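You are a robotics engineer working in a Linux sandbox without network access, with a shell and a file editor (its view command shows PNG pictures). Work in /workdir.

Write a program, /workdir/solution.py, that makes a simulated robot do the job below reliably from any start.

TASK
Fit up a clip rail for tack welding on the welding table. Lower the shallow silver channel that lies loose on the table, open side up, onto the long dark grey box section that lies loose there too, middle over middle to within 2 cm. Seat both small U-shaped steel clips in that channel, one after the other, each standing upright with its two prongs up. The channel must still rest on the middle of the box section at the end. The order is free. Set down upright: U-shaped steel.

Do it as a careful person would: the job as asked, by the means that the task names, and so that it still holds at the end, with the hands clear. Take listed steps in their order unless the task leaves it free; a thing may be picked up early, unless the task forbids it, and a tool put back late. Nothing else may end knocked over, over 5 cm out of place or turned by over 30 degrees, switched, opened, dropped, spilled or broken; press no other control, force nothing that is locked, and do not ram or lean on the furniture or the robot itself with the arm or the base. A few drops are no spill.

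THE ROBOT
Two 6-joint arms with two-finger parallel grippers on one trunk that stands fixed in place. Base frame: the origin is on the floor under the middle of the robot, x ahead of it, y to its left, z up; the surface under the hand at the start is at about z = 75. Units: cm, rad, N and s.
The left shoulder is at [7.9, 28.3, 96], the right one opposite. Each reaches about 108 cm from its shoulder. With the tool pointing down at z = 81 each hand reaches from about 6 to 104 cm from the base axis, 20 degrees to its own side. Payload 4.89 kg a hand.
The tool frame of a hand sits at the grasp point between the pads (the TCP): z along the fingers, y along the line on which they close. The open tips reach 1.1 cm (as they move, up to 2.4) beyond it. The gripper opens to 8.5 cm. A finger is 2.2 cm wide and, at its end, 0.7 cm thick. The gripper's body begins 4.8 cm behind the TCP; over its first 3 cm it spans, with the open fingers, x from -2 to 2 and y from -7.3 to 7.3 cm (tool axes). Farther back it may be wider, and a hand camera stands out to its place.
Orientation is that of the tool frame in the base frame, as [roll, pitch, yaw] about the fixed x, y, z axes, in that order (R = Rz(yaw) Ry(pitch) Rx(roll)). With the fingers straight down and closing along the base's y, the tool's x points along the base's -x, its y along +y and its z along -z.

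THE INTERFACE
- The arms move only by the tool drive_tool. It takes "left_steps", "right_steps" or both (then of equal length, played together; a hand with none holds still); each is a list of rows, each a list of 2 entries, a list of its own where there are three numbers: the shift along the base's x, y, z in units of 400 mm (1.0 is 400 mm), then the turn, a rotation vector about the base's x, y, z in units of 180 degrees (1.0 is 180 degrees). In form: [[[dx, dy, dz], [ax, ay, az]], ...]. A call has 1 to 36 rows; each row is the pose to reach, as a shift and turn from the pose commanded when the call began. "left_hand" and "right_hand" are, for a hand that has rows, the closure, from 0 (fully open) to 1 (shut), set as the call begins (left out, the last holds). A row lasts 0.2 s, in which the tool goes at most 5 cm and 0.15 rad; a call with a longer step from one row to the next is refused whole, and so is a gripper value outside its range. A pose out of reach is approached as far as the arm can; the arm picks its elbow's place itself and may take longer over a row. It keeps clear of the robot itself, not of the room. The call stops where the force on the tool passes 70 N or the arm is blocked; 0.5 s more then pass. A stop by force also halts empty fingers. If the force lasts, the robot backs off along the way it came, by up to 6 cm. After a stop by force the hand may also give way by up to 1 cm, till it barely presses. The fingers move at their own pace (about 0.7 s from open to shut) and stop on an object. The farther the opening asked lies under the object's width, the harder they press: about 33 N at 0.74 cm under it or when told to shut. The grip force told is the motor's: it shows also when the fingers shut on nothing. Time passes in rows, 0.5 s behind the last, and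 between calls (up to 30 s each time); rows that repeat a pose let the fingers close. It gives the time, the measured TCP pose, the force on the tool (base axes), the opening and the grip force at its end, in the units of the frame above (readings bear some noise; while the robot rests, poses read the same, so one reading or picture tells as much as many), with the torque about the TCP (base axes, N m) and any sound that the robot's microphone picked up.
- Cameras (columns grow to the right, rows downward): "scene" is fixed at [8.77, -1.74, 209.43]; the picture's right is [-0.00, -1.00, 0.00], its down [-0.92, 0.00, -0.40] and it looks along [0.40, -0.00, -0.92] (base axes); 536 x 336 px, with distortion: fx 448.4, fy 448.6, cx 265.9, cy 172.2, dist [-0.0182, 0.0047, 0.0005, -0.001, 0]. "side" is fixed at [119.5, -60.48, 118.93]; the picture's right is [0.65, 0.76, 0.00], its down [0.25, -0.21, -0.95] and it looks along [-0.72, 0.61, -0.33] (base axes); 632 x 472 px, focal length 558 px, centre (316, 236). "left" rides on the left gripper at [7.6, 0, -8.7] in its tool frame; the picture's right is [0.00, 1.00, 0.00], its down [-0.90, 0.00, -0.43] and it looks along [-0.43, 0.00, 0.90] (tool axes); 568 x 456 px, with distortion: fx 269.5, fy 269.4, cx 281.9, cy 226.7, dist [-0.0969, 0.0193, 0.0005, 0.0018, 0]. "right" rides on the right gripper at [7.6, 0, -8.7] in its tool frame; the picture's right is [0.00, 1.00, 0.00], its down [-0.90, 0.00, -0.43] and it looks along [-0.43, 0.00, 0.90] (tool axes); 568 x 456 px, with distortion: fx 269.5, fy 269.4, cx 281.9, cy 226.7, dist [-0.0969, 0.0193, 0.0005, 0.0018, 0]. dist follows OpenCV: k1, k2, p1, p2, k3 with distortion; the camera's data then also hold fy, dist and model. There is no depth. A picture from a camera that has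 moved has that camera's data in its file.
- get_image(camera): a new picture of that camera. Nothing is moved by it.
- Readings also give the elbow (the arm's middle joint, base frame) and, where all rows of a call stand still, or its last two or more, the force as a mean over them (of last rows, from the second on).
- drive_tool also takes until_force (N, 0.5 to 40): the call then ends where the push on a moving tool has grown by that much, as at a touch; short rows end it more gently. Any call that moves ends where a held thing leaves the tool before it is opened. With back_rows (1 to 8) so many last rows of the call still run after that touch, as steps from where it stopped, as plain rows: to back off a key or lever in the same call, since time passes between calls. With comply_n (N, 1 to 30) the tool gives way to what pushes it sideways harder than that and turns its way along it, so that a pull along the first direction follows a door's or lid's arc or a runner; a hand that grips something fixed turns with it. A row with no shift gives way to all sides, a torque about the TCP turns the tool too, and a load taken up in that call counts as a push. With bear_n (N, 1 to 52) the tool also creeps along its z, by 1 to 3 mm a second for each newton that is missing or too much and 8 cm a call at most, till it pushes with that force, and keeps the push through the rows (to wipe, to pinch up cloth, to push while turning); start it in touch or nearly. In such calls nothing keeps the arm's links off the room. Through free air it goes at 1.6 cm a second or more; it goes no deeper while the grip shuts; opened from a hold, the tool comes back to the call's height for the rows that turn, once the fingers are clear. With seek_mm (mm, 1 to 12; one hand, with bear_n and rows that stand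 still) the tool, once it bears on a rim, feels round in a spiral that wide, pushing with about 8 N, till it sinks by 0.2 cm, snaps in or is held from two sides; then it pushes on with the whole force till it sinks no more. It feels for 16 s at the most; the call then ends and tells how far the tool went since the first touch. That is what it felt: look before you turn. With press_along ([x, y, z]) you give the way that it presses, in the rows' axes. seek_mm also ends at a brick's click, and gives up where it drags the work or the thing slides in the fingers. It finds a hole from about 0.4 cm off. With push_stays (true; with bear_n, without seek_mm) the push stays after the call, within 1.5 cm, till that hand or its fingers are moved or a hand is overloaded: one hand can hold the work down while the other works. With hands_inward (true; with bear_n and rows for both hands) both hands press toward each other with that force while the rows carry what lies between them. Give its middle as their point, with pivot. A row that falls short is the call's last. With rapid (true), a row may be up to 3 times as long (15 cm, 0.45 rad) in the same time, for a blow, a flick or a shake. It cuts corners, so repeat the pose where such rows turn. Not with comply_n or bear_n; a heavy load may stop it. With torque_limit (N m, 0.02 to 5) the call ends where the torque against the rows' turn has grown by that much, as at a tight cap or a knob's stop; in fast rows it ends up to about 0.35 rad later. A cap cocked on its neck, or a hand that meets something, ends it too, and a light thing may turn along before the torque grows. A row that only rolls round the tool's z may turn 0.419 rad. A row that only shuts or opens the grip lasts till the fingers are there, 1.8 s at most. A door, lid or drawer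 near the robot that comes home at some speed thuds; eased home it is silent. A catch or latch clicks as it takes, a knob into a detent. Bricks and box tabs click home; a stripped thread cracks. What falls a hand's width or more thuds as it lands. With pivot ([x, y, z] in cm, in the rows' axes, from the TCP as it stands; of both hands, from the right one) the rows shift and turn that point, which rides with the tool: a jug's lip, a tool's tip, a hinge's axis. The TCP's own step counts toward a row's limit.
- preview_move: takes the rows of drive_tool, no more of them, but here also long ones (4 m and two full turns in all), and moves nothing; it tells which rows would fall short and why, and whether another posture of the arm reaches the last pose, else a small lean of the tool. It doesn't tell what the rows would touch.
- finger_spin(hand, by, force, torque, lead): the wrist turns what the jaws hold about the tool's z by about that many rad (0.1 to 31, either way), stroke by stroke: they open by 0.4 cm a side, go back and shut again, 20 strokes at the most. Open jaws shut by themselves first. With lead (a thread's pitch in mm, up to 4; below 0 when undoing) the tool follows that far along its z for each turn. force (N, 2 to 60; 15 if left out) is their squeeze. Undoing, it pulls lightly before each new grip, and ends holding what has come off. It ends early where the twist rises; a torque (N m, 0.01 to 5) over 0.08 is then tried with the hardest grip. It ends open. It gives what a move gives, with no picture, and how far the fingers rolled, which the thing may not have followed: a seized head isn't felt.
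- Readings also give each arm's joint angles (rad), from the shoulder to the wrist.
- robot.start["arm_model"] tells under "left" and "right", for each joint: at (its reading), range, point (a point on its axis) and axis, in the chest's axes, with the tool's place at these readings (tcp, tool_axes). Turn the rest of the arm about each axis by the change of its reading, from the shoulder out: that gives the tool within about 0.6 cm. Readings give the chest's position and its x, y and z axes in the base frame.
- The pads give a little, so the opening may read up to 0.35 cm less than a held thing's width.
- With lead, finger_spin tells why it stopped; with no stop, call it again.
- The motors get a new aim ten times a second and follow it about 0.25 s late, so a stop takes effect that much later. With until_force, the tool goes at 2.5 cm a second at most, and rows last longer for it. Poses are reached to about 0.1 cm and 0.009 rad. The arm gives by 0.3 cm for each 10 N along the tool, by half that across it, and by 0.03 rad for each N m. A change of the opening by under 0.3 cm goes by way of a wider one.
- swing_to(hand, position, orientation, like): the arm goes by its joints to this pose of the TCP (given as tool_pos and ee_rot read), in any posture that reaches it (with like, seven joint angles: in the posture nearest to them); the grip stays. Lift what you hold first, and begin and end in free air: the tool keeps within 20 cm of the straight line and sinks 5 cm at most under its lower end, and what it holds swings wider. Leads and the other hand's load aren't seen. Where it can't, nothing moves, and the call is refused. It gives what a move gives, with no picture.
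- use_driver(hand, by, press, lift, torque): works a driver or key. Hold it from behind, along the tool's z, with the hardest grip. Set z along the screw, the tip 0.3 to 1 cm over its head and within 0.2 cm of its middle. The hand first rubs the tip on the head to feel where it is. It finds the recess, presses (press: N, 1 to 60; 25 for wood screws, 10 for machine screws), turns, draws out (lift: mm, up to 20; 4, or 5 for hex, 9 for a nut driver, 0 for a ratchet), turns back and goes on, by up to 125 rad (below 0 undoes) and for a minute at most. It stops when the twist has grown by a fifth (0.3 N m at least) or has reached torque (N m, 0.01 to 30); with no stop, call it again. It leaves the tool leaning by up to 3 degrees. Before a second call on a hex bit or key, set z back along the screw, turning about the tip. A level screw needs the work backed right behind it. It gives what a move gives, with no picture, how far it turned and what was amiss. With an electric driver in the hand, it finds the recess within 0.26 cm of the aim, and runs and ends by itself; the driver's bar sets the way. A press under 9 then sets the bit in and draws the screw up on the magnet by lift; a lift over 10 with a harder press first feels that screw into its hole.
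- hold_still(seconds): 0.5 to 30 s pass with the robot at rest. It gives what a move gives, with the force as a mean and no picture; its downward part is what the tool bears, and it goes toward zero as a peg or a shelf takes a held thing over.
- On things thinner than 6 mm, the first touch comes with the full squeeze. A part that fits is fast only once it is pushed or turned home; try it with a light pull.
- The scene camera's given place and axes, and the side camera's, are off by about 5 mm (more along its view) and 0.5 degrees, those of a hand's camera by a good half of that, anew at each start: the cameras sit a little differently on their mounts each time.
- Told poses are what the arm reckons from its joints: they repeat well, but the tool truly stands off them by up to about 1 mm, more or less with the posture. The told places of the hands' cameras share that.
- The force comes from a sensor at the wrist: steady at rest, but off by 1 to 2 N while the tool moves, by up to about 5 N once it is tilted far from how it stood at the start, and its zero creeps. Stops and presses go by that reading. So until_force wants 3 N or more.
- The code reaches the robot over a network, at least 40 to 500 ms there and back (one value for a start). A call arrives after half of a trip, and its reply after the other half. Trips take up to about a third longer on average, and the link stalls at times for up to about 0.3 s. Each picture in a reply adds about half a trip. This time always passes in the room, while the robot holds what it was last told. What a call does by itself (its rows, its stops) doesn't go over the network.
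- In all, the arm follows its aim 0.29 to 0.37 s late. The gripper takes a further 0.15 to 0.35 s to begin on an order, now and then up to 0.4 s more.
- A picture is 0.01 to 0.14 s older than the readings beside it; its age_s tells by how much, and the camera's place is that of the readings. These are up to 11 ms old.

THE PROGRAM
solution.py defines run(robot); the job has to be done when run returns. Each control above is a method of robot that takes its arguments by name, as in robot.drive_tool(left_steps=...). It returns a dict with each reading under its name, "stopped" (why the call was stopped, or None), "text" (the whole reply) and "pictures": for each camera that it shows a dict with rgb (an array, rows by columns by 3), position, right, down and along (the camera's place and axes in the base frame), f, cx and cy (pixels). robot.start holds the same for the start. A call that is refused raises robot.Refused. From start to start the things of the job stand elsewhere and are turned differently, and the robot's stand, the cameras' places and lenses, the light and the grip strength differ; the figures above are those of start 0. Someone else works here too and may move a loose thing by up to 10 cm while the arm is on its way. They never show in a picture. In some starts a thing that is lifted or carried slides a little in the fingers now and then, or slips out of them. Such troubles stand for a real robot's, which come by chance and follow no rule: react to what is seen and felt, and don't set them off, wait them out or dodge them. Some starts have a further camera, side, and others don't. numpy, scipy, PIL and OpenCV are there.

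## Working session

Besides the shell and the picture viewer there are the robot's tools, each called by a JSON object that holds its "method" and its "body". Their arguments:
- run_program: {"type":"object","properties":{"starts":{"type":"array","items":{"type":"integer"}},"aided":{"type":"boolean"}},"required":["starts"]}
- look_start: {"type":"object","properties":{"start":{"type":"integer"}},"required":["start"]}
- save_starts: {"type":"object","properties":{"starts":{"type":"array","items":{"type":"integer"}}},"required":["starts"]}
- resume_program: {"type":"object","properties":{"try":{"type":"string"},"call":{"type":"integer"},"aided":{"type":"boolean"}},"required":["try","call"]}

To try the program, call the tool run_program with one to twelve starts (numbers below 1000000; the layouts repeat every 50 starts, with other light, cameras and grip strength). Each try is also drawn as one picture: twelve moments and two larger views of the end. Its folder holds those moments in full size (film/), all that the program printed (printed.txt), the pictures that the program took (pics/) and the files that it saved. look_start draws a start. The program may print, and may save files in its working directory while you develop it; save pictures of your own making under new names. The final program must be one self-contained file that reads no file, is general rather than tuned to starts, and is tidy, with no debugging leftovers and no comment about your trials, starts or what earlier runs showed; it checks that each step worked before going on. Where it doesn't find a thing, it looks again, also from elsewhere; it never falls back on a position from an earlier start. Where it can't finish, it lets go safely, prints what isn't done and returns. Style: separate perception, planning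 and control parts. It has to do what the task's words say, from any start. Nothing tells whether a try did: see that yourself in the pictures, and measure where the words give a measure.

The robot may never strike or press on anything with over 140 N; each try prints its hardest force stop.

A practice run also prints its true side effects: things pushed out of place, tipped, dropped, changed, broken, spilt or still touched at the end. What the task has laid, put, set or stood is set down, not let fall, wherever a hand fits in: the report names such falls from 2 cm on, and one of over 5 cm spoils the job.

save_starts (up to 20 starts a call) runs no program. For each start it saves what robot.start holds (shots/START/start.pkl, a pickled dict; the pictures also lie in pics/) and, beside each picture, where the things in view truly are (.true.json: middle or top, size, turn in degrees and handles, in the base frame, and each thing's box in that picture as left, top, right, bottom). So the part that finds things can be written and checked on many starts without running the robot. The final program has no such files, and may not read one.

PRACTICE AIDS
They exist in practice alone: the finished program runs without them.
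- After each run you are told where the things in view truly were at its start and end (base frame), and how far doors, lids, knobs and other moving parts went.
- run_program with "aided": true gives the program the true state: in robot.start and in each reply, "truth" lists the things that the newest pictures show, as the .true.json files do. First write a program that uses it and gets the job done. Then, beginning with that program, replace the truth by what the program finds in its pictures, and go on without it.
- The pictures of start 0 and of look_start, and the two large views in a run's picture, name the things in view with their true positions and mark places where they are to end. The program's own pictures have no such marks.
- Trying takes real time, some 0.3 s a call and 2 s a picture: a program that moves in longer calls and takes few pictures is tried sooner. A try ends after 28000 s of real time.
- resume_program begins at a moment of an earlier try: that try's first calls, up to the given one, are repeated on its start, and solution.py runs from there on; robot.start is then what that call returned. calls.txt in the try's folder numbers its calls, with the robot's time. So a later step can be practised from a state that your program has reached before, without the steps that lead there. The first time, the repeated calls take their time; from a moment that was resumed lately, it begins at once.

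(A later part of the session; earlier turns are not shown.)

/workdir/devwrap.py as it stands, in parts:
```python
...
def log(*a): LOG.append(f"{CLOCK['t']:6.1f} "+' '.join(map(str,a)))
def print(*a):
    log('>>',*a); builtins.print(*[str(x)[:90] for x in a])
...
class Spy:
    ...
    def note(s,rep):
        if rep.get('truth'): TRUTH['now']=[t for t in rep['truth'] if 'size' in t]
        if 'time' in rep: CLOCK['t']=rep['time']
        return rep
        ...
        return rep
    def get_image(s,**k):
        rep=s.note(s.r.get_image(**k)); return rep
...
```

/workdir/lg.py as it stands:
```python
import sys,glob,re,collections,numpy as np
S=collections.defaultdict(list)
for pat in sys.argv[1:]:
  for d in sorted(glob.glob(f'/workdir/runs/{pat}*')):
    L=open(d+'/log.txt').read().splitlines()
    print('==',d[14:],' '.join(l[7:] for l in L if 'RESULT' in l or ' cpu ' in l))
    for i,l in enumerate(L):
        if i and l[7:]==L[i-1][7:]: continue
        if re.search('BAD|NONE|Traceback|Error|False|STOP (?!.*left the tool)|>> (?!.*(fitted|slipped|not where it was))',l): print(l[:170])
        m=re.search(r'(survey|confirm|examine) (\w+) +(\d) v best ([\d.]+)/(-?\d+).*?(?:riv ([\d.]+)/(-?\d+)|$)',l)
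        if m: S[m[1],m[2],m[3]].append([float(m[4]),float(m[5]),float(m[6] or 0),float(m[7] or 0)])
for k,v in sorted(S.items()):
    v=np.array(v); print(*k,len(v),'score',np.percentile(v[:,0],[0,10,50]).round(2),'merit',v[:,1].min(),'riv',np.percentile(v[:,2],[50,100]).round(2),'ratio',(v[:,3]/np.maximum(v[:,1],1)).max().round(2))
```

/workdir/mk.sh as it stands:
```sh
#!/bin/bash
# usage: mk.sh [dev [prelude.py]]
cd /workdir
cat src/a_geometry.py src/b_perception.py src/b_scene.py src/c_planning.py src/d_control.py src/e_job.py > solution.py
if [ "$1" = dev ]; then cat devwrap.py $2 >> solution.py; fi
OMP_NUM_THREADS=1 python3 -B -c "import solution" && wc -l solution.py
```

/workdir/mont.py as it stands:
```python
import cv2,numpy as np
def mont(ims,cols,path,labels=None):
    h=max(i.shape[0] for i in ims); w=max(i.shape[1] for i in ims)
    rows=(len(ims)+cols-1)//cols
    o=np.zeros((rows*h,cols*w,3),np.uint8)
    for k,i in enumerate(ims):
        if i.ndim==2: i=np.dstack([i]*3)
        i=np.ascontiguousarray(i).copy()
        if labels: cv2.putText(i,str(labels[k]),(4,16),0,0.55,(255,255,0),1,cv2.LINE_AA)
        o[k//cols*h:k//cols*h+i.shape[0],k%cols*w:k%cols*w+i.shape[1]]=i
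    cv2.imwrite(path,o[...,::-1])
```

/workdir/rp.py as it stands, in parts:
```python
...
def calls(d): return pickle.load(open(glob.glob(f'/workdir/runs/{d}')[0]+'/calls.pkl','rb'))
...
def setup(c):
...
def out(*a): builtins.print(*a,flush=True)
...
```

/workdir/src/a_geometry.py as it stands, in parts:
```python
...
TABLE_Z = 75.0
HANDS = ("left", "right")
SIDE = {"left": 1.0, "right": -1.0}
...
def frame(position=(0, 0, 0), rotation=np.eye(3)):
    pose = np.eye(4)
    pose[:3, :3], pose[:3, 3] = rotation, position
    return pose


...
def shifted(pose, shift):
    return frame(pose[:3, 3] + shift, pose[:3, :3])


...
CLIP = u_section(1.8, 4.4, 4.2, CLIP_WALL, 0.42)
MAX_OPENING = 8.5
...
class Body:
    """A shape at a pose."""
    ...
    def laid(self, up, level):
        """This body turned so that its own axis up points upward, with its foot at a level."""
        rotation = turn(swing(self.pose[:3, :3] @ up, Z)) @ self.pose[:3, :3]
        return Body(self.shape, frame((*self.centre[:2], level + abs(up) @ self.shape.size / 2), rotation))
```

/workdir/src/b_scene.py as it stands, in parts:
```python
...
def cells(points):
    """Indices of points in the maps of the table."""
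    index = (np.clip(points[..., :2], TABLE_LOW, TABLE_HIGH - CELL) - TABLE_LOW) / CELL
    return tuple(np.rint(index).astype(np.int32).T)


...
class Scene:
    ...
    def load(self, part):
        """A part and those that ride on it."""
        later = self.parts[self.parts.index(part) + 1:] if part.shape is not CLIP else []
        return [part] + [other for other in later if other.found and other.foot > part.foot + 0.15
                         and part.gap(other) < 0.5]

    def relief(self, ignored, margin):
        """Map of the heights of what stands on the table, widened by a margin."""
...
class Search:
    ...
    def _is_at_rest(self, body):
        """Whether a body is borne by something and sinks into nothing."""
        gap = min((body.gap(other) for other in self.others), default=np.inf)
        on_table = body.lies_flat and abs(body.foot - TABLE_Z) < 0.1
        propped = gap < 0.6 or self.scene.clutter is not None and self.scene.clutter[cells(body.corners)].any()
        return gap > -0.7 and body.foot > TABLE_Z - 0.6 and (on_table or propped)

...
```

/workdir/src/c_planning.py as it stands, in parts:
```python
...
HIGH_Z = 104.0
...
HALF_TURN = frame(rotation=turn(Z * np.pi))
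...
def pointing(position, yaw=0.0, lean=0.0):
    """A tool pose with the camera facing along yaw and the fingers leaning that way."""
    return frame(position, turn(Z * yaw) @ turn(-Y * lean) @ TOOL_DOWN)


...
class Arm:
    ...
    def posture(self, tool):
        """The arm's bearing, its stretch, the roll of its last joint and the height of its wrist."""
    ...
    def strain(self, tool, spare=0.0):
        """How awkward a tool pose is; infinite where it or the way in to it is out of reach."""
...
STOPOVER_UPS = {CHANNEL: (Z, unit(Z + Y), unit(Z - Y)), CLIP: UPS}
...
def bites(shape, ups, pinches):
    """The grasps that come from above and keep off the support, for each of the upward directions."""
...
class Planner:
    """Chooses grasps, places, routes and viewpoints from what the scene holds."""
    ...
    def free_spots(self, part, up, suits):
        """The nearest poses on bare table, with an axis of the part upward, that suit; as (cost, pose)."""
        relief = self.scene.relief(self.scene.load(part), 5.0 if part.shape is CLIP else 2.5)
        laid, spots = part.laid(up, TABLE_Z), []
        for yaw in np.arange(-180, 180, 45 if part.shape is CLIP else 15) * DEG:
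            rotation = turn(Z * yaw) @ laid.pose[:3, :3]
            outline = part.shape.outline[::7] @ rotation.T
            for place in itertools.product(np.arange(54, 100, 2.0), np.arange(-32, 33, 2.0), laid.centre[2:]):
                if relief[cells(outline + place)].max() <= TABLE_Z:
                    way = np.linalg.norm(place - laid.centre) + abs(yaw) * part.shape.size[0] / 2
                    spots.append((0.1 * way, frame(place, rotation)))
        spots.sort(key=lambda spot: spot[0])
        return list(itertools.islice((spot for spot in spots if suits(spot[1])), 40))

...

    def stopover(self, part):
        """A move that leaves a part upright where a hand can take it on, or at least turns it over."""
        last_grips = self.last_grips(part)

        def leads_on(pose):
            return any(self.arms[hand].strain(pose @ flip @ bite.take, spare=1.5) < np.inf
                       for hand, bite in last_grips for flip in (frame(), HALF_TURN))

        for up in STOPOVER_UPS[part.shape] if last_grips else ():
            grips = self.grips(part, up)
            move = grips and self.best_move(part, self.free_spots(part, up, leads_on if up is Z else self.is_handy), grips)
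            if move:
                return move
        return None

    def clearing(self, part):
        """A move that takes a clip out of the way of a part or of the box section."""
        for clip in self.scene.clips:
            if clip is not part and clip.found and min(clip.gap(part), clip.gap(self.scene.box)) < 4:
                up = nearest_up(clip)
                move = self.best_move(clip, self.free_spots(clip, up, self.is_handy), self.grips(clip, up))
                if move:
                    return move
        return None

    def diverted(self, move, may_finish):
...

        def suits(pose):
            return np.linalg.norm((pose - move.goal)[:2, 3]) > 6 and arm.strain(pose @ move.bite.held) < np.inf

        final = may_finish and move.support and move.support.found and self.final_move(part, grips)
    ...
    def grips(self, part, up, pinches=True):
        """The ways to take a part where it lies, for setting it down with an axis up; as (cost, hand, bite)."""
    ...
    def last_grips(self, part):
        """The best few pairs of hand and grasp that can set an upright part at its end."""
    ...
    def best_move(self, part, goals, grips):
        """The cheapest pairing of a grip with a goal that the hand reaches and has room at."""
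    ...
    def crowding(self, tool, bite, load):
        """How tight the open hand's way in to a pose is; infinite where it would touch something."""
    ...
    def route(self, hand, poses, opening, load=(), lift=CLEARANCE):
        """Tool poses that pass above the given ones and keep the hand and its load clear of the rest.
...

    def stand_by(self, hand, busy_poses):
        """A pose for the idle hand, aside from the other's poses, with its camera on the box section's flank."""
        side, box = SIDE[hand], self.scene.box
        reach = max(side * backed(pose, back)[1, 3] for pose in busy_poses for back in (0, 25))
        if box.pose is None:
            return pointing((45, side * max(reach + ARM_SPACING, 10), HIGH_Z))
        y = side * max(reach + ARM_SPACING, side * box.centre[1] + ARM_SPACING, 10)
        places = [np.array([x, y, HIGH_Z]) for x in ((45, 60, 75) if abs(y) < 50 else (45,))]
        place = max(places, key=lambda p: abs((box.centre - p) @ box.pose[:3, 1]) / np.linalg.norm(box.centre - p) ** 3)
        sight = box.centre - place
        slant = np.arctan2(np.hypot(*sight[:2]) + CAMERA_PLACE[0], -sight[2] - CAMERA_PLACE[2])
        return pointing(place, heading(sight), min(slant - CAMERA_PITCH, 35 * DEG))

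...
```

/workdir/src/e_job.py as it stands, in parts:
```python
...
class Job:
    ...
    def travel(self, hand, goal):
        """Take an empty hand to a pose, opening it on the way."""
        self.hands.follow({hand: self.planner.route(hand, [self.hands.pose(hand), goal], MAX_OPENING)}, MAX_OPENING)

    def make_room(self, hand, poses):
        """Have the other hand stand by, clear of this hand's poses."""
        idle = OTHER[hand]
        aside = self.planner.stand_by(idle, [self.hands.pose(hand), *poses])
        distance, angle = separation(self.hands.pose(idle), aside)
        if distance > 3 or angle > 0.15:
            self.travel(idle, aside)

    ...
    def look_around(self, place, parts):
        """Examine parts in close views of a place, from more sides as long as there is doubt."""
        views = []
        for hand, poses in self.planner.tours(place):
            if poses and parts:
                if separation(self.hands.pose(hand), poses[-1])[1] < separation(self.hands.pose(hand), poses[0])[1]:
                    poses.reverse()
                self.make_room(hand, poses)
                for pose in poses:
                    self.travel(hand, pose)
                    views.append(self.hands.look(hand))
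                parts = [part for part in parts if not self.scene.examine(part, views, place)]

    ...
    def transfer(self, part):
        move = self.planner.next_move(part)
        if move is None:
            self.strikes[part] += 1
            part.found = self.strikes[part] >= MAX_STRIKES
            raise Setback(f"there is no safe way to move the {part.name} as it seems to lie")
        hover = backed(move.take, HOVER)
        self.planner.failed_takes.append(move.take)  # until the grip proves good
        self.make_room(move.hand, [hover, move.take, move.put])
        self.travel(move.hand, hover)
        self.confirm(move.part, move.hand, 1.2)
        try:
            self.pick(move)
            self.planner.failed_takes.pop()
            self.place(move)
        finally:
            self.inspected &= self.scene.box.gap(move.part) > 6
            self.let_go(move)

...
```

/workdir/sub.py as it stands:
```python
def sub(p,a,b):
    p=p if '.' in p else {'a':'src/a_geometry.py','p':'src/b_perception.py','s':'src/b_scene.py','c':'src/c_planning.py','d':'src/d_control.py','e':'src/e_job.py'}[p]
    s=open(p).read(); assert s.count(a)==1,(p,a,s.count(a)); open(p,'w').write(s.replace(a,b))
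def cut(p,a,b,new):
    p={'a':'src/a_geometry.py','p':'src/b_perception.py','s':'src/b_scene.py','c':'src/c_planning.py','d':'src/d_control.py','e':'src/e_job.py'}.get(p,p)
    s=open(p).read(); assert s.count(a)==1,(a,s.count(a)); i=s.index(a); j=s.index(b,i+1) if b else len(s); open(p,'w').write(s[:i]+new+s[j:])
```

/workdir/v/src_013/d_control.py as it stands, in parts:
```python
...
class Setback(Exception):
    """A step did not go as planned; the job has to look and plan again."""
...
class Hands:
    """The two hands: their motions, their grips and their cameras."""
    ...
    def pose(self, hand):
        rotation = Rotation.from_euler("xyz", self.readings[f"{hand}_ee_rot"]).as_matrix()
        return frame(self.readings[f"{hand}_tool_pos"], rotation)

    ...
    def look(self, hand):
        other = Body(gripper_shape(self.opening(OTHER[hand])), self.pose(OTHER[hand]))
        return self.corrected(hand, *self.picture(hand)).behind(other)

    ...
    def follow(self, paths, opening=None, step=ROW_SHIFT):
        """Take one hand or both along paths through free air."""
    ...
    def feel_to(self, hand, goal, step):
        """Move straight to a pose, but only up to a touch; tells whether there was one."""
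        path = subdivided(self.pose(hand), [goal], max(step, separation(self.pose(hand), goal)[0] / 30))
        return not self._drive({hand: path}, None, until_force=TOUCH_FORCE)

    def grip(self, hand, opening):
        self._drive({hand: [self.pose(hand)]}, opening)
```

{"method": "run_program", "body": {"starts": [6,8,28,29,30,31], "aided": true}}

```text
start 6: the program ran to its end; ended at 536 s after 222 calls; force stops 0; side effects: none; picture: runs/015_start6/film.png
truly, at the start (base frame, cm): 240 mm steel channel middle [89.7, 5.5, 75.8], turned -90.0 degrees; 300 mm box section offcut middle [76.9, -4.5, 77.0], turned -65.0 degrees; u-shaped spacer middle [52.9, 14.8, 77.1], turned 165.0 degrees; u-shaped spacer middle [61.8, -29.4, 77.1], turned -72.0 degrees; tube handle middle [83.3, -43.6, 76.4], turned -148.0 degrees; locking pliers middle [97.0, 30.7, 75.8], turned 167.0 degrees; locking pliers lever middle [99.0, 30.9, 75.8], turned to 0.0 degrees (shut 0.0, open 30.0); tube tote handle middle [87.6, 68.1, 80.9], turned to 0.0 degrees (shut 0.0, open 95.0)
truly, at the end (base frame, cm): 240 mm steel channel middle [68.8, -1.0, 79.8], turned -66.0 degrees; 300 mm box section offcut middle [69.0, -1.2, 77.0], turned -66.0 degrees; u-shaped spacer middle [66.9, 3.1, 81.4], turned 24.0 degrees; u-shaped spacer middle [70.5, -5.2, 81.4], turned 25.0 degrees; locking pliers middle [97.0, 30.7, 75.8], turned 167.0 degrees; locking pliers lever middle [99.0, 30.9, 75.8], turned to 0.0 degrees (shut 0.0, open 30.0)
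truly, parts that move: locking pliers lever turns from 0 (shut) to 30 (open) degrees: 0 at the start, 0 to 0 on the way, 0 at the end; tube tote handle turns from 0 (shut) to 95 (open) degrees: 0 at the start, 0 to 0 on the way, 0 at the end; locking pliers lever turns from 0 (shut) to 30 (open) degrees: 0 at the start, 0 to 0 on the way, 0 at the end; locking pliers lever turns from 0 (shut) to 30 (open) degrees: 0 at the start, 0 to 0 on the way, 0 at the end; locking pliers lever turns from 0 (shut) to 30 (open) degrees: 0 at the start, 0 to 0 on the way, 0 at the end

start 8: the program ran to its end; ended at 480 s after 200 calls; force stops 0; side effects: clip tipped; clip on the floor; clip was dropped, not set down; picture: runs/015_start8/film.png
truly, at the start (base frame, cm): 240 mm steel channel middle [83.1, -19.8, 75.8], turned -90.0 degrees; 300 mm box section offcut middle [48.7, -7.2, 77.0], turned -57.0 degrees; u-shaped spacer middle [48.9, 19.6, 77.1], turned 123.0 degrees; u-shaped spacer middle [50.9, -44.1, 77.1], turned 113.0 degrees; tube handle middle [78.4, -48.5, 76.4], turned -148.0 degrees
truly, at the end (base frame, cm): 240 mm steel channel middle [48.6, -7.1, 79.8], turned -57.0 degrees; 300 mm box section offcut middle [48.7, -7.2, 77.0], turned -57.0 degrees; u-shaped spacer middle [41.3, -31.6, 0.9], turned -32.0 degrees; u-shaped spacer middle [46.1, -3.4, 81.4], turned -146.0 degrees; tube handle middle [78.4, -48.5, 76.4], turned -148.0 degrees
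truly, parts that move: locking pliers lever turns from 0 (shut) to 30 (open) degrees: 0 at the start, 0 to 0 on the way, 0 at the end; tube tote handle turns from 0 (shut) to 95 (open) degrees: 0 at the start, 0 to 0 on the way, 0 at the end; locking pliers lever turns from 0 (shut) to 30 (open) degrees: 0 at the start, 0 to 0 on the way, 0 at the end; locking pliers lever turns from 0 (shut) to 30 (open) degrees: 0 at the start, 0 to 0 on the way, 0 at the end

start 28: the program ran to its end; ended at 478 s after 172 calls; force stops 0; side effects: none; picture: runs/015_start28/film.png
truly, at the start (base frame, cm): 240 mm steel channel middle [61.8, 1.8, 75.8], turned -90.0 degrees; 300 mm box section offcut middle [69.7, -5.8, 77.0], turned 99.0 degrees; u-shaped spacer middle [52.5, 30.0, 77.1], turned -14.0 degrees; u-shaped spacer middle [51.1, 9.5, 77.1], turned 106.0 degrees; locking pliers middle [92.0, 35.7, 75.8], turned 167.0 degrees; locking pliers lever middle [94.0, 35.9, 75.8], turned to 0.0 degrees (shut 0.0, open 30.0); tube handle middle [78.3, -38.6, 76.4], turned -148.0 degrees
truly, at the end (base frame, cm): 240 mm steel channel middle [69.6, -6.2, 79.8], turned -81.0 degrees; 300 mm box section offcut middle [69.7, -5.8, 77.0], turned 99.0 degrees; u-shaped spacer middle [68.8, -1.8, 81.4], turned 9.0 degrees; u-shaped spacer middle [70.2, -10.8, 81.4], turned 9.0 degrees; tube handle middle [78.3, -38.6, 76.4], turned -148.0 degrees
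truly, parts that move: locking pliers lever turns from 0 (shut) to 30 (open) degrees: 0 at the start, 0 to 0 on the way, 0 at the end

start 29: the program ran to its end; ended at 1362 s after 584 calls; force stops 0; side effects: clip tipped; picture: runs/015_start29/film.png
truly, at the start (base frame, cm): 240 mm steel channel middle [72.7, 9.6, 75.8], turned -90.0 degrees; 300 mm box section offcut middle [83.6, 0.4, 77.0], turned 73.0 degrees; u-shaped spacer middle [46.8, -13.0, 77.1], turned -138.0 degrees; u-shaped spacer middle [50.6, 1.7, 77.1], turned 128.0 degrees; tube handle middle [78.3, -48.6, 76.4], turned -148.0 degrees
truly, at the end (base frame, cm): 240 mm steel channel middle [83.6, 0.2, 79.8], turned -107.0 degrees; 300 mm box section offcut middle [83.6, 0.4, 77.0], turned 73.0 degrees; u-shaped spacer middle [75.9, 9.9, 75.9], turned 104.0 degrees; u-shaped spacer middle [84.8, 4.4, 81.4], turned 163.0 degrees; locking pliers middle [92.0, 25.7, 75.8], turned 167.0 degrees; locking pliers lever middle [94.0, 25.9, 75.8], turned to 0.0 degrees (shut 0.0, open 30.0); locking pliers middle [115.1, 12.6, 75.8], turned -153.0 degrees; locking pliers lever middle [116.5, 14.1, 75.8], turned to 0.0 degrees (shut 0.0, open 30.0)
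truly, parts that move: locking pliers lever turns from 0 (shut) to 30 (open) degrees: 0 at the start, 0 to 0 on the way, 0 at the end; locking pliers lever turns from 0 (shut) to 30 (open) degrees: 0 at the start, 0 to 0 on the way, 0 at the end; locking pliers lever turns from 0 (shut) to 30 (open) degrees: 0 at the start, 0 to 0 on the way, 0 at the end; locking pliers lever turns from 0 (shut) to 30 (open) degrees: 0 at the start, 0 to 0 on the way, 0 at the end; tube tote handle turns from 0 (shut) to 95 (open) degrees: 0 at the start, 0 to 0 on the way, 0 at the end

start 30: the program ran to its end; ended at 502 s after 190 calls; force stops 0; side effects: none; picture: runs/015_start30/film.png
truly, at the start (base frame, cm): 240 mm steel channel middle [86.5, -5.4, 75.8], turned -90.0 degrees; 300 mm box section offcut middle [75.0, -5.0, 77.0], turned 96.0 degrees; u-shaped spacer middle [70.2, 22.0, 77.1], turned 75.0 degrees; u-shaped spacer middle [50.5, -21.3, 77.1], turned 142.0 degrees; tube handle middle [78.3, -38.6, 76.4], turned -148.0 degrees; locking pliers middle [92.0, 35.7, 75.8], turned 167.0 degrees; locking pliers lever middle [94.0, 35.9, 75.8], turned to 0.0 degrees (shut 0.0, open 30.0)
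truly, at the end (base frame, cm): 240 mm steel channel middle [74.9, -4.8, 79.8], turned -84.0 degrees; 300 mm box section offcut middle [75.0, -5.0, 77.0], turned 96.0 degrees; u-shaped spacer middle [74.1, -0.4, 81.4], turned -174.0 degrees; u-shaped spacer middle [75.4, -9.2, 81.4], turned -174.0 degrees; tube handle middle [78.3, -38.6, 76.4], turned -148.0 degrees
truly, parts that move: locking pliers lever turns from 0 (shut) to 30 (open) degrees: 0 at the start, 0 to 0 on the way, 0 at the end; locking pliers lever turns from 0 (shut) to 30 (open) degrees: 0 at the start, 0 to 0 on the way, 0 at the end; locking pliers lever turns from 0 (shut) to 30 (open) degrees: 0 at the start, 0 to 0 on the way, 0 at the end; locking pliers lever turns from 0 (shut) to 30 (open) degrees: 0 at the start, 0 to 0 on the way, 0 at the end

start 31: the program ran to its end; ended at 346 s after 141 calls; force stops 0; side effects: none; picture: runs/015_start31/film.png
truly, at the start (base frame, cm): 240 mm steel channel middle [78.6, 12.1, 75.8], turned -90.0 degrees; 300 mm box section offcut middle [66.6, 9.0, 77.0], turned -103.0 degrees; u-shaped spacer middle [61.4, 33.3, 77.1], turned -98.0 degrees; u-shaped spacer middle [58.0, -17.0, 77.1], turned -7.0 degrees; tube handle middle [83.3, -38.6, 76.4], turned -148.0 degrees
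truly, at the end (base frame, cm): 240 mm steel channel middle [66.6, 9.2, 79.8], turned -104.0 degrees; 300 mm box section offcut middle [66.6, 9.0, 77.0], turned -103.0 degrees; u-shaped spacer middle [67.5, 13.6, 81.4], turned 167.0 degrees; u-shaped spacer middle [65.3, 4.7, 81.4], turned -14.0 degrees; tube handle middle [83.3, -38.6, 76.4], turned -148.0 degrees
truly, parts that move: locking pliers lever turns from 0 (shut) to 30 (open) degrees: 0 at the start, 0 to 0 on the way, 0 at the end; locking pliers lever turns from 0 (shut) to 30 (open) degrees: 0 at the start, 0 to 0 on the way, 0 at the end; locking pliers lever turns from 0 (shut) to 30 (open) degrees: 0 at the start, 0 to 0 on the way, 0 at the end
```

```bash
cd /workdir && python3 lg.py 015 | grep -v "score"
```

```text
== 015_start28 RESULT OK [-0.4  0.2  2.8] [-4.5 -0.1  1.6] 0 [ 4.6 -0.1  1.6] 0 cpu 146 rss 483
  90.3   7 confirm clip 1 v best 0.41/196 (exp 0.32/101) riv 0.32/101 err [-6.11 11.02  0.  ] yaw -22 tilt 0/0 BAD
== 015_start29 RESULT FAIL [-0.2 -0.1  2.8] [ -7.  -10.2  -3.9] 90 [-4.4 -0.1  1.6] 0 cpu 465 rss 482
1361.6 >> Not done: a clip is not seated in the channel.
== 015_start30 RESULT OK [0.2 0.1 2.8] [-4.5 -0.3  1.6] 0 [4.4 0.  1.6] 0 cpu 161 rss 460
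 277.5   19 confirm clip 1 v best 0.31/92 exp riv 0.26/53 err [-0.16 -0.3  -0.6 ] yaw -1 tilt 58/63 BAD
== 015_start31 RESULT OK [-0.2 -0.   2.8] [-4.5 -0.2  1.6] 0 [ 4.7 -0.2  1.6] 0 cpu 94 rss 484
== 015_start6 RESULT OK [-0.3 -0.1  2.8] [-4.5 -0.1  1.6] 0 [ 4.5 -0.2  1.6] 0 cpu 151 rss 482
== 015_start8 RESULT FAIL [-0.1 -0.   2.8] [ 16.6 -19.5 -78.9] 90 [-4.5 -0.1  1.6] 0 cpu 140 rss 484
 122.6   8 examine clip 3 v best 0.27/112 (exp 0.01/-229) riv 0.29/87 err [14.27  7.73 24.24] yaw 71 tilt 91/0 BAD
 150.5   9 examine clip 5 v best 0.31/272 (exp 0.14/-9) riv 0.31/267 err [12.01  4.99 56.02] yaw 66 tilt 87/0 BAD
 177.4   10 confirm clip 1 v best 0.33/69 exp riv 0.34/75 err [10.9   4.67 56.8 ] yaw 67 tilt 87/0 BAD
 179.9   11 confirm clip 1 v best 0.27/80 (exp 0.15/-2) riv 0.15/-0 err [12.7   4.67 65.05] yaw 67 tilt 87/0 BAD
 191.4   12 examine clip 3 v best 0.37/145 (exp 0.11/-59) riv 0.37/116 err [-32.76 -11.12 -78.54] yaw 59 tilt 102/0 BAD
 218.6   13 examine clip 5 v best 0.18/53 exp riv 0.34/41 err [-32.67 -11.14 -78.6 ] yaw 59 tilt 102/0 BAD
 423.6   27 confirm clip 1 v best 0.27/51 (exp 0.06/-35) riv 0.29/44 err [-25.26  -8.43 -44.07] yaw -46 tilt 102/0 BAD
 427.0 >> Looking again: the left hand fell short of its pose.
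 479.9 >> Not done: a clip was not found; a clip is not seated in the channel.
```

```bash
cd /workdir && grep -n DROP runs/015_start29/log.txt | cut -c1-160; n=$(grep -n DROP runs/015_start29/log.txt | tail -1 | cut -d: -f1); sed -n "$n,$((n+32))p" runs/015_start29/log.txt | cut -c1-165; echo; n=$(grep -n DROP runs/015_start8/log.txt | head -1 | cut -d: -f1); sed -n "$((n-4)),$((n+16))p" runs/015_start8/log.txt | cut -c1-165; tail -12 runs/015_start8/log.txt | cut -c1-165
```

```text
26: 151.6 DROP d 2.6 yaw -0.22 [([77.3, -1.1, 75.9], 67.0, 90), ([84.7, 4.4, 81.4], 163.0, 0)]
33: 209.7 DROP d -1.0 yaw 0.78 [([82.9, -3.1, 82.7], 27.0, 0), ([84.7, 4.4, 81.4], 163.0, 0)]
41: 264.1 DROP d 0.9 yaw 0.09 [([83.0, -4.1, 81.1], -15.0, 61), ([84.7, 4.4, 81.4], 163.0, 0)]
 264.1 DROP d 0.9 yaw 0.09 [([83.0, -4.1, 81.1], -15.0, 61), ([84.7, 4.4, 81.4], 163.0, 0)]
 267.4 >> Looking again: the clip slipped out of the fingers.
 277.0   21 examine clip 3 v best 0.41/335 (exp 0.03/-216) riv 0.29/172 err [-0.03 -0.    0.08] yaw 6 tilt 64/61
 299.1   22 examine clip 4 v best 0.36/379 exp riv 0.27/215 err [-0.01 -0.01  0.03] yaw 6 tilt 64/61
 299.1 MOVE clip left spot w 4.4 cost 0.5 from [83.  -4.1 81.1] to [74.   2.  75.9] up [ 1.  0. -0.] ang [ -1. -15. -15.] [  3.  10. -15.] 0.4s
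 317.4   23 confirm clip 1 v best 0.32/81 exp riv 0.17/9 err [-0.07 -0.1   0.15] yaw 9 tilt 64/61
 319.5   24 confirm clip 1 v best 0.24/68 exp riv 0.12/-15 err [-0.15 -0.14  0.3 ] yaw 6 tilt 64/61
 325.0   picked 4.5 42.2
 337.4   set_down True dz 0.01 err [-0.   -0.1   0.39] yaw 77 tilt 90/90
 348.7   25 examine box  3 v best 0.44/661 exp riv 0.38/427 err [0.07 0.09 0.  ] yaw 0 tilt 0/0
 348.7   26 examine chan 3 v best 0.33/916 exp riv 0.42/754 err [0.07 0.14 0.  ] yaw 0 tilt 0/0
 348.7   27 examine clip 3 v best 0.27/153 exp riv 0.21/58 err [ 0.07 -0.07 -0.  ] yaw -1 tilt 0/0
 348.7 MOVE clip left spot w 4.4 cost 0.0 from [74.   2.  75.9] to [74.   2.  75.9] up [ 1.  0. -0.] ang [  0.  -0. -15.] [  0.  -0. -15.] 0.6s
 372.6   28 confirm clip 1 v best 0.31/77 exp riv 0.14/-6 err [-0.   -0.05 -0.02] yaw 77 tilt 90/90
 374.7   29 confirm clip 1 v best 0.30/52 (exp 0.01/-105) riv 0.19/16 err [-0.02 -0.05 -0.17] yaw 78 tilt 90/90
 376.9 >> Looking again: the clip is not where it was.
 386.5   30 examine box  3 v best 0.46/598 exp riv 0.31/304 err [0.03 0.05 0.  ] yaw 0 tilt 0/0
 386.5   31 examine chan 3 v best 0.32/823 exp riv 0.50/806 err [0.03 0.04 0.  ] yaw 0 tilt 0/0
 386.5   32 examine clip 3 v best 0.28/133 exp riv 0.27/148 err [ 0.07 -0.07 -0.  ] yaw -1 tilt 0/0
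 386.5   33 examine clip 3 v best 0.26/134 exp riv 0.13/-29 err [-0.02  0.02 -0.21] yaw 78 tilt 90/90
 413.0   34 examine box  3 v best 0.44/755 exp riv 0.35/504 err [0.06 0.07 0.  ] yaw 0 tilt 0/0
 413.0   35 examine chan 3 v best 0.34/1010 exp riv 0.42/794 err [0.08 0.14 0.  ] yaw 0 tilt 0/0
 413.0   36 examine clip 3 v best 0.26/148 exp riv 0.20/47 err [ 0.06 -0.08 -0.  ] yaw -1 tilt 0/0
 413.0   37 examine clip 3 v best 0.28/197 exp riv 0.17/14 err [-0.02  0.01 -0.23] yaw 76 tilt 90/90
 413.0 MOVE clip left spot w 4.4 cost 1.0 from [79.3  9.4 75.9] to [76.  10.  75.9] up [ 1.  0. -0.] ang [-28. -11. -68.] [-12. -28. -23.] 0.4s
 435.8   38 confirm clip 1 v best 0.27/49 exp riv 0.18/10 err [-0.02  0.18 -0.07] yaw 73 tilt 90/90
 437.9   39 confirm clip 1 v best 0.32/93 exp riv 0.12/-28 err [-0.02  0.12  0.07] yaw 75 tilt 90/90
 443.5   picked 4.4 41.6
 453.7   set_down True dz -0.02 err [-0.   -0.08  0.18] yaw 90 tilt 90/90
 464.8   40 examine box  3 v best 0.43/713 exp riv 0.37/522 err [0.06 0.08 0.  ] yaw 0 tilt 0/0
 464.8   41 examine chan 3 v best 0.35/1050 exp riv 0.42/757 err [0.07 0.14 0.  ] yaw 0 tilt 0/0
 464.8   42 examine clip 3 v best 0.28/168 exp riv 0.20/50 err [ 0.06 -0.05 -0.  ] yaw -0 tilt 0/0
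 464.8 MOVE clip left spot w 4.4 cost 0.0 from [76.  10.  75.9] to [76.  10.  75.9] up [ 1.  0. -0.] ang [ -0.  -0. -23.] [ -0.  -0. -23.] 0.3s

  67.6 MOVE clip left final w 4.4 cost 0.0 from [49.  19.5 77.1] to [46.2 -3.4 81.4] up [ 0. -0.  1.] ang [  0.  -0. -55.] [ 0. -0. 33.] 0.7s
  80.8   6 confirm clip 1 v best 0.43/115 exp riv 0.14/-4 err [ 0.04 -0.01  0.  ] yaw -1 tilt 0/0
  83.4   7 confirm clip 1 v best 0.35/124 exp riv 0.18/25 err [0.03 0.   0.  ] yaw -2 tilt 0/0
  90.0   picked 4.5 28.1
 101.4 DROP d 2.6 yaw 0.46 [([41.3, -31.6, 0.9], -32.0, 90), ([50.9, -44.1, 77.1], 113.0, 0)]
 104.6 >> Looking again: the clip slipped out of the fingers.
 122.6   8 examine clip 3 v best 0.27/112 (exp 0.01/-229) riv 0.29/87 err [14.27  7.73 24.24] yaw 71 tilt 91/0 BAD
 150.5   9 examine clip 5 v best 0.31/272 (exp 0.14/-9) riv 0.31/267 err [12.01  4.99 56.02] yaw 66 tilt 87/0 BAD
 150.5 MOVE clip left spot w 1.8 cost 2.6 from [37.8 11.7 82. ] to [54.  12.  77.2] up [-0.  1. -0.] ang [ -0. -14. -91.] [ -2.  -2. -45.] 1.1s
 177.4   10 confirm clip 1 v best 0.33/69 exp riv 0.34/75 err [10.9   4.67 56.8 ] yaw 67 tilt 87/0 BAD
 179.9   11 confirm clip 1 v best 0.27/80 (exp 0.15/-2) riv 0.15/-0 err [12.7   4.67 65.05] yaw 67 tilt 87/0 BAD
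 182.2 >> Looking again: the clip is not where it was.
 191.4   12 examine clip 3 v best 0.37/145 (exp 0.11/-59) riv 0.37/116 err [-32.76 -11.12 -78.54] yaw 59 tilt 102/0 BAD
 218.6   13 examine clip 5 v best 0.18/53 exp riv 0.34/41 err [-32.67 -11.14 -78.6 ] yaw 59 tilt 102/0 BAD
 218.6 MOVE clip right final w 4.4 cost 0.0 from [ 51.  -44.3  77.1] to [ 51.1 -10.9  81.4] up [ 0. -0.  1.] ang [  0.  -0. -67.] [ 0. -0. 33.] 0.2s
 246.7   14 confirm clip 1 v best 0.31/65 exp riv 0.11/-10 err [-0.08  0.01  0.  ] yaw -1 tilt 0/0
 249.0   15 confirm clip 1 v best 0.23/51 exp riv 0.10/-34 err [-0.15  0.03  0.  ] yaw -2 tilt 0/0
 255.7   picked 4.4 27.8
 267.7 DROP d -1.8 yaw 0.71 [([41.3, -31.6, 0.9], -32.0, 90), ([52.6, -10.0, 82.7], -109.0, 0)]
 271.0 >> Looking again: the clip slipped out of the fingers.
 279.8   16 examine clip 3 v best 0.41/326 (exp 0.05/-169) riv 0.30/214 err [-0.01  0.15 -0.  ] yaw -0 tilt 0/0
 470.5 >> Looking again: the left hand fell short of its pose.
 471.7 >> Looking again: the left hand fell short of its pose.
 472.9 >> Looking again: the left hand fell short of its pose.
 474.0 >> Looking again: the left hand fell short of its pose.
 475.2 >> Looking again: the left hand fell short of its pose.
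 476.4 >> Looking again: the left hand fell short of its pose.
 477.6 >> Looking again: the left hand fell short of its pose.
 478.7 >> Looking again: the left hand fell short of its pose.
 479.9 >> Looking again: the left hand fell short of its pose.
 479.9 >> Not done: a clip was not found; a clip is not seated in the channel.
 479.9 RESULT FAIL [-0.1 -0.   2.8] [ 16.6 -19.5 -78.9] 90 [-4.5 -0.1  1.6] 0
 479.9 cpu 140 rss 484
```

```bash
cd /workdir && export OMP_NUM_THREADS=1; grep -n -B7 -m1 "fell short" runs/015_start8/log.txt | cut -c1-170; grep -n -E "^ *(15[2-9]|160)" runs/015_start8/calls.txt | cut -c1-260; python3 - <<'E'
from rp import *
st=pickle.load(open(glob.glob('shots/*/start.pkl')[0],'rb'))
c=calls('015_start29')[28]; sc,V=setup(c); P=Planner(st,sc); p=sc.parts[c['part']]
out(p.pose.round(2)); lg=P.last_grips(p); out([(h,round(b.cost,2)) for h,b in lg])
g=P.grips(p,Z); out(len(g),[(round(c,1),h,b.width) for c,h,b in g][:8])
for b in bites(CLIP,(p.pose[2,:3],Z),True): 
    t=p.pose@b.take; out(t[:3,2].round(2),t[:3,3].round(1),[round(a.strain(t),2) for a in P.arms.values()],P.crowding(t,b,[p]))
E
```

```text
47- 400.0   set_down True dz 0.17 err [-0.2  0.  -0. ] yaw -1 tilt 0/0
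48- 411.8   24 examine box  3 v best 0.49/893 exp riv 0.38/559 err [-0.06 -0.08  0.  ] yaw -0 tilt 0/0
49- 411.8   25 examine chan 3 v best 0.46/1597 exp riv 0.38/1220 err [-0.07 -0.05 -0.  ] yaw -0 tilt 0/0
50- 411.8   26 examine clip 3 v best 0.34/253 exp riv 0.23/116 err [-0.15  0.02 -0.  ] yaw -1 tilt 0/0
51- 411.8 MOVE clip left final w 1.8 cost 5.3 from [28.9 38.8 81.5] to [ 51.1 -10.9  81.4] up [-0.  0.  1.] ang [ 59.  -9. -97.] [-35. -23. -57.] 0.0s
52- 423.6   27 confirm clip 1 v best 0.27/51 (exp 0.06/-35) riv 0.29/44 err [-25.26  -8.43 -44.07] yaw -46 tilt 102/0 BAD
53- 423.6 >> Looking again: the clip is not where it was.
54: 427.0 >> Looking again: the left hand fell short of its pose.
152:152 419.4 s drive_tool
153:153 423.6 s drive_tool
154:154 423.7 s get_image
155:155 427.0 s drive_tool
156:156 428.2 s drive_tool
157:157 429.4 s drive_tool
158:158 430.6 s drive_tool
159:159 431.7 s drive_tool
160:160 433.0 s drive_tool
[[-0.   -0.26  0.97 74.  ]
 [-0.   -0.97 -0.26  2.  ]
 [ 1.    0.   -0.   75.9 ]
 [ 0.    0.    0.    1.  ]]
[('left', np.float64(0.0)), ('right', np.float64(0.0)), ('left', np.float64(0.0)), ('right', np.float64(0.0))]
0 []
[-0.68  0.18 -0.71] [75.6  1.6 77.5] [inf, inf] inf
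[-0.68  0.18 -0.71] [75.6  1.6 77.5] [inf, inf] inf
[-0.48  0.13 -0.87] [75.   1.7 77.7] [inf, inf] inf
[-0.48  0.13 -0.87] [75.   1.7 77.7] [inf, inf] inf
[-0.68  0.18 -0.71] [75.6  1.6 77.5] [inf, inf] inf
[-0.68  0.18 -0.71] [75.6  1.6 77.5] [inf, inf] inf
[-0.48  0.13 -0.87] [75.   1.7 77.7] [inf, inf] inf
[-0.48  0.13 -0.87] [75.   1.7 77.7] [inf, inf] inf
[-0.68  0.18 -0.71] [75.6  1.6 77.5] [inf, inf] inf
[-0.68  0.18 -0.71] [75.6  1.6 77.5] [inf, inf] inf
[-0.48  0.13 -0.87] [75.1  1.7 77.8] [inf, inf] inf
[-0.48  0.13 -0.87] [75.1  1.7 77.8] [inf, inf] inf
```

```bash
cd /workdir && export OMP_NUM_THREADS=1 && python3 - <<'E'
from sub import *
sub('s','''        propped = gap < 0.6 or self.scene.clutter is not None and self.scene.clutter[cells(body.corners)].any()
''','')
sub('s','(on_table or propped)','(on_table or gap < 0.6)')
sub('s','Whether a body is borne by something and sinks into nothing.','Whether a body is borne by the table or another part, and sinks into neither.')
cut('c','''    def stopover(self, part):''','''    def clearing''','''    def stopover(self, part):
        """A move that leaves a part upright, or else partly turned over, where a hand can take it on."""
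        for up in STOPOVER_UPS[part.shape]:
            grips = self.grips(part, up)
            if up[2] > 0.5:
                onward = self.last_grips(part)
            else:
                onward = list(itertools.product(HANDS, bites(part.shape, (up, Z if up[2] == 0 else X), False)[:4]))
            suits = functools.partial(self.leads_on, part, onward)
            move = grips and onward and self.best_move(part, self.free_spots(part, up, suits), grips)
            if move:
                return move
        return None

    def leads_on(self, part, onward, pose):
        """Whether one of some pairs of hand and grasp can take a part that is left at a pose."""
        if 0.5 < pose[2, 2] < 0.99:
            pose = Body(part.shape, pose).laid(Z, TABLE_Z).pose
        return any(self.arms[hand].strain(tool, spare=1.5) < np.inf and self.crowding(tool, bite, self.scene.load(part)) < 1
                   for hand, bite in onward for tool in (pose @ bite.take, pose @ HALF_TURN @ bite.take))

''')
sub('c','''        def suits(pose):
            return np.linalg.norm((pose - move.goal)[:2, 3]) > 6 and arm.strain(pose @ move.bite.held) < np.inf
''','''        def suits(pose):
            return arm.strain(pose @ move.bite.held) < np.inf
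''')
sub('c','''                if relief[cells(outline + place)].max() <= TABLE_Z:
                    way = np.linalg.norm(place - laid.centre) + abs(yaw) * part.shape.size[0] / 2
                    spots.append((0.1 * way, frame(place, rotation)))''','''                distance = np.linalg.norm(place - laid.centre)
                if distance > 4 and relief[cells(outline + place)].max() <= TABLE_Z:
                    spots.append((0.1 * (distance + abs(yaw) * part.shape.size[0] / 2), frame(place, rotation)))''')
sub('c','The nearest poses on bare table,','The nearest other poses on bare table,')
sub('c','''    def stand_by(self, hand, busy_poses):''','''    def refuge(self, hand):
        """An easy pose high up on the hand's own side."""
        return pointing((50, 45 * SIDE[hand], HIGH_Z))

    def stand_by(self, hand, busy_poses):''')
sub('d','''    def grip(self, hand, opening):''','''    def withdraw(self, hand, goal):
        """Raise a hand whose arm got stuck, and swing it to a pose in the arm's first posture."""
        self.feel_to(hand, shifted(self.pose(hand), Z * max(TABLE_Z + 20 - self.pose(hand)[2, 3], 1)), 1.0)
        try:
            self.readings = self.robot.swing_to(
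                hand=hand, position=goal[:3, 3].tolist(), like=list(self.robot.start[f"{hand}_joint angles"]),
                orientation=Rotation.from_matrix(goal[:3, :3]).as_euler("xyz").tolist())
        except self.robot.Refused as refusal:
            raise Setback(f"the {hand} arm is stuck ({refusal})") from refusal

    def grip(self, hand, opening):''')
cut('e','''        """Take an empty hand to a pose, opening''','''    def make_room''','''        """Take an empty hand to a pose, opening it on the way; if it does not get there, withdraw it."""
        try:
            self.hands.follow({hand: self.planner.route(hand, [self.hands.pose(hand), goal], MAX_OPENING)}, MAX_OPENING)
        except Setback as setback:
            print(f"Withdrawing: {setback}.")
            self.hands.withdraw(hand, self.planner.refuge(hand))
            return False
        return True

''')
sub('e','''                for pose in poses:
                    self.travel(hand, pose)
                    views.append(self.hands.look(hand))
''','''                views += [self.hands.look(hand) for pose in poses if self.travel(hand, pose)]
''')
sub('e','''        self.travel(move.hand, hover)
''','''        if not self.travel(move.hand, hover):
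            return
''')
sub('devwrap.py','''    def get_image(s,**k):''','''    def swing_to(s,**k):
        log('SWING',k['hand']); return s.note(s.r.swing_to(**k))
    def get_image(s,**k):''')
E
cat > v/pre.py <<'E'
def run(robot):
    builtins.print([k for k in robot.start], robot.start['left_joint angles'], robot.start['left_tool_pos'])
    robot.start['left_joint angles']=[-0.136, 0.377, 0.0, 1.515, 1.892, 1.571, -0.136]
    h=Hands(robot); builtins.print(robot.start['text'][:300]); h.withdraw('left',pointing((50,45,HIGH_Z))); builtins.print(h.readings['text'][:500])
E
./mk.sh dev v/pre.py
```

```text
1597 solution.py
```

{"method": "resume_program", "body": {"try": "015_start8", "call": 155}}

```text
start 8: the program ran to its end; ended at 432 s after 2 calls; force stops 0; side effects: clip tipped; clip on the floor; clip was dropped, not set down; picture: runs/016_start8/film.png
truly, at the start (base frame, cm): 240 mm steel channel middle [83.1, -19.8, 75.8], turned -90.0 degrees; 300 mm box section offcut middle [48.7, -7.2, 77.0], turned -57.0 degrees; u-shaped spacer middle [48.9, 19.6, 77.1], turned 123.0 degrees; u-shaped spacer middle [50.9, -44.1, 77.1], turned 113.0 degrees; tube handle middle [78.4, -48.5, 76.4], turned -148.0 degrees
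truly, at the end (base frame, cm): 240 mm steel channel middle [48.6, -7.1, 79.8], turned -57.0 degrees; 300 mm box section offcut middle [48.7, -7.2, 77.0], turned -57.0 degrees; u-shaped spacer middle [41.3, -31.6, 0.9], turned -32.0 degrees; u-shaped spacer middle [46.1, -3.4, 81.4], turned -146.0 degrees; tube tote handle middle [82.6, 63.2, 80.9], turned to 0.0 degrees (shut 0.0, open 95.0); tube handle middle [78.4, -48.5, 76.4], turned -148.0 degrees
truly, parts that move: locking pliers lever turns from 0 (shut) to 30 (open) degrees: 0 at the start, 0 to 0 on the way, 0 at the end; tube tote handle turns from 0 (shut) to 95 (open) degrees: 0 at the start, 0 to 0 on the way, 0 at the end; locking pliers lever turns from 0 (shut) to 30 (open) degrees: 0 at the start, 0 to 0 on the way, 0 at the end; locking pliers lever turns from 0 (shut) to 30 (open) degrees: 0 at the start, 0 to 0 on the way, 0 at the end
['stopped', 'text', 'time', 'left_tool_pos', 'left_ee_rot', 'left_contact_force', 'left_ft_torque', 'left_opening', 'left_grip_force', 'left_joint angles', 'left_elbow', 'left hand out of reach, approached as far as the arm can', 'right_tool_pos', 'right_ee_rot', 'right_contact_force', 'right_ft_torque', 'right_opening', 'right_grip_force', 'right_joint angles', 'right_elbow', "left joints allow a turn about the tool's z of", 'chest position', 'chest axes', 'pictures', 'arm_model'] [-0.632, -1.009, 0.0, 2.742, 1.95, 1.616, -1.682] [27.55, 42.48, 90.81]
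time: 427.0
left_tool_pos: [27.55, 42.48, 90.81]
left_ee_rot: [2.932, -0.068, 2.101]
left_contact_force: [0.4, -0.6, 1.3]
left_ft_torque: [0.04, 0.06, 0.04]
left_opening: 8.48
left_grip_force: 0.0
left_joint angles: [-0.632, -1.009, 0.0, 2.742, 1.95, 1.616, -1.682]
left_elbow: [-22.59, 20.22, 118.7]
time: 431.9
left_tool_pos: [50.04, 44.97, 103.96]
left_ee_rot: [-3.14, 0.0, 3.139]
left_contact_force: [-0.3, -0.1, 0.5]
left_ft_torque: [0.01, -0.06, 0.02]
left_opening: 8.48
left_grip_force: 0.1
left_joint angles: [-0.377, -0.14, 0.0, 1.965, 1.826, 1.569, -0.379]
left_elbow: [0.81, 39.18, 138.09]
right_tool_pos: [44.98, -39.55, 103.99]
right_ee_rot: [3.142, 0.473, -1.691]
right_contact_force: [-0.3, -0.1, 0.0]
right_ft_torque: [0.04, -0.06, -0.02]
right_opening: 8.51
right_grip_force: 0.0
righ
```

```bash
cd /workdir && ./mk.sh dev; grep -E " (34|35) examine" runs/010_start6/log.txt | cut -c1-140; t=$(grep -E " 34 examine" runs/010_start6/log.txt | awk '{print $1}'); grep " $t s" runs/010_start6/calls.txt; grep " 348.7 s" runs/015_start29/calls.txt
```

```text
1593 solution.py
 371.5   34 examine chan 3 v best 0.57/783 (exp 0.11/-233) riv 0.27/307 err [-0.02  0.   -0.03] yaw -0 tilt 90/90
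 387.4   35 examine clip 3 v best 0.39/294 (exp 0.02/-213) riv 0.29/162 err [-0.05 -0.    0.02] yaw -2 tilt 90/90
183 371.5 s drive_tool
145 348.7 s drive_tool
```

{"method": "resume_program", "body": {"try": "010_start6", "call": 183, "aided": true}}

```text
start 6: the program ran to its end; ended at 666 s after 119 calls; force stops 0; side effects: clip tipped; clip tipped; cell offcut tipped; picture: runs/017_start6/film.png
truly, at the start (base frame, cm): 240 mm steel channel middle [89.7, 5.5, 75.8], turned -90.0 degrees; 300 mm box section offcut middle [76.9, -4.5, 77.0], turned -65.0 degrees; u-shaped spacer middle [52.9, 14.8, 77.1], turned 165.0 degrees; u-shaped spacer middle [61.8, -29.4, 77.1], turned -72.0 degrees; tube handle middle [83.3, -43.6, 76.4], turned -148.0 degrees; locking pliers middle [97.0, 30.7, 75.8], turned 167.0 degrees; locking pliers lever middle [99.0, 30.9, 75.8], turned to 0.0 degrees (shut 0.0, open 30.0); tube tote handle middle [87.6, 68.1, 80.9], turned to 0.0 degrees (shut 0.0, open 95.0)
truly, at the end (base frame, cm): 240 mm steel channel middle [80.6, -3.4, 77.1], turned -65.0 degrees; 300 mm box section offcut middle [76.9, -4.5, 77.0], turned -65.0 degrees; u-shaped spacer middle [69.9, 17.9, 75.9], turned -11.0 degrees; u-shaped spacer middle [65.9, -1.8, 77.2], turned 20.0 degrees; locking pliers middle [97.0, 30.7, 75.8], turned 167.0 degrees; locking pliers lever middle [99.0, 30.9, 75.8], turned to 0.0 degrees (shut 0.0, open 30.0)
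truly, parts that move: locking pliers lever turns from 0 (shut) to 30 (open) degrees: 0 at the start, 0 to 0 on the way, 0 at the end; tube tote handle turns from 0 (shut) to 95 (open) degrees: 0 at the start, 0 to 0 on the way, 0 at the end; locking pliers lever turns from 0 (shut) to 30 (open) degrees: 0 at the start, 0 to 0 on the way, 0 at the end; locking pliers lever turns from 0 (shut) to 30 (open) degrees: 0 at the start, 0 to 0 on the way, 0 at the end; locking pliers lever turns from 0 (shut) to 30 (open) degrees: 0 at the start, 0 to 0 on the way, 0 at the end
Looking again: the channel is not where it was.
Looking again: the fingers did not get hold of the clip.
Looking again: the clip is not where it was.
Looking again: the clip slipped out of the fingers.
Looking again: there is no safe way to move the channel as it seems to lie.
Looking again: there is no safe way to move the channel as it seems to lie.
Not done: the channel does not rest on the middle of the box section; a clip is not seated
```

{"method": "resume_program", "body": {"try": "015_start29", "call": 145, "aided": true}}

```text
start 29: the program ran to its end; ended at 496 s after 48 calls; force stops 0; side effects: clip tipped; picture: runs/018_start29/film.png
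truly, at the start (base frame, cm): 240 mm steel channel middle [72.7, 9.6, 75.8], turned -90.0 degrees; 300 mm box section offcut middle [83.6, 0.4, 77.0], turned 73.0 degrees; u-shaped spacer middle [46.8, -13.0, 77.1], turned -138.0 degrees; u-shaped spacer middle [50.6, 1.7, 77.1], turned 128.0 degrees; tube handle middle [78.3, -48.6, 76.4], turned -148.0 degrees
truly, at the end (base frame, cm): 240 mm steel channel middle [83.6, 0.2, 79.8], turned -107.0 degrees; 300 mm box section offcut middle [83.6, 0.4, 77.0], turned 73.0 degrees; u-shaped spacer middle [73.6, 2.0, 75.9], turned -56.0 degrees; u-shaped spacer middle [84.8, 4.4, 81.4], turned 163.0 degrees
truly, parts that move: locking pliers lever turns from 0 (shut) to 30 (open) degrees: 0 at the start, 0 to 0 on the way, 0 at the end; locking pliers lever turns from 0 (shut) to 30 (open) degrees: 0 at the start, 0 to 0 on the way, 0 at the end; locking pliers lever turns from 0 (shut) to 30 (open) degrees: 0 at the start, 0 to 0 on the way, 0 at the end; tube tote handle turns from 0 (shut) to 95 (open) degrees: 0 at the start, 0 to 0 on the way, 0 at the end
Looking again: there is no safe way to move the channel as it seems to lie.
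Looking again: there is no safe way to move the channel as it seems to lie.
Not done: the channel does not rest on the middle of the box section; a clip is not seated
```

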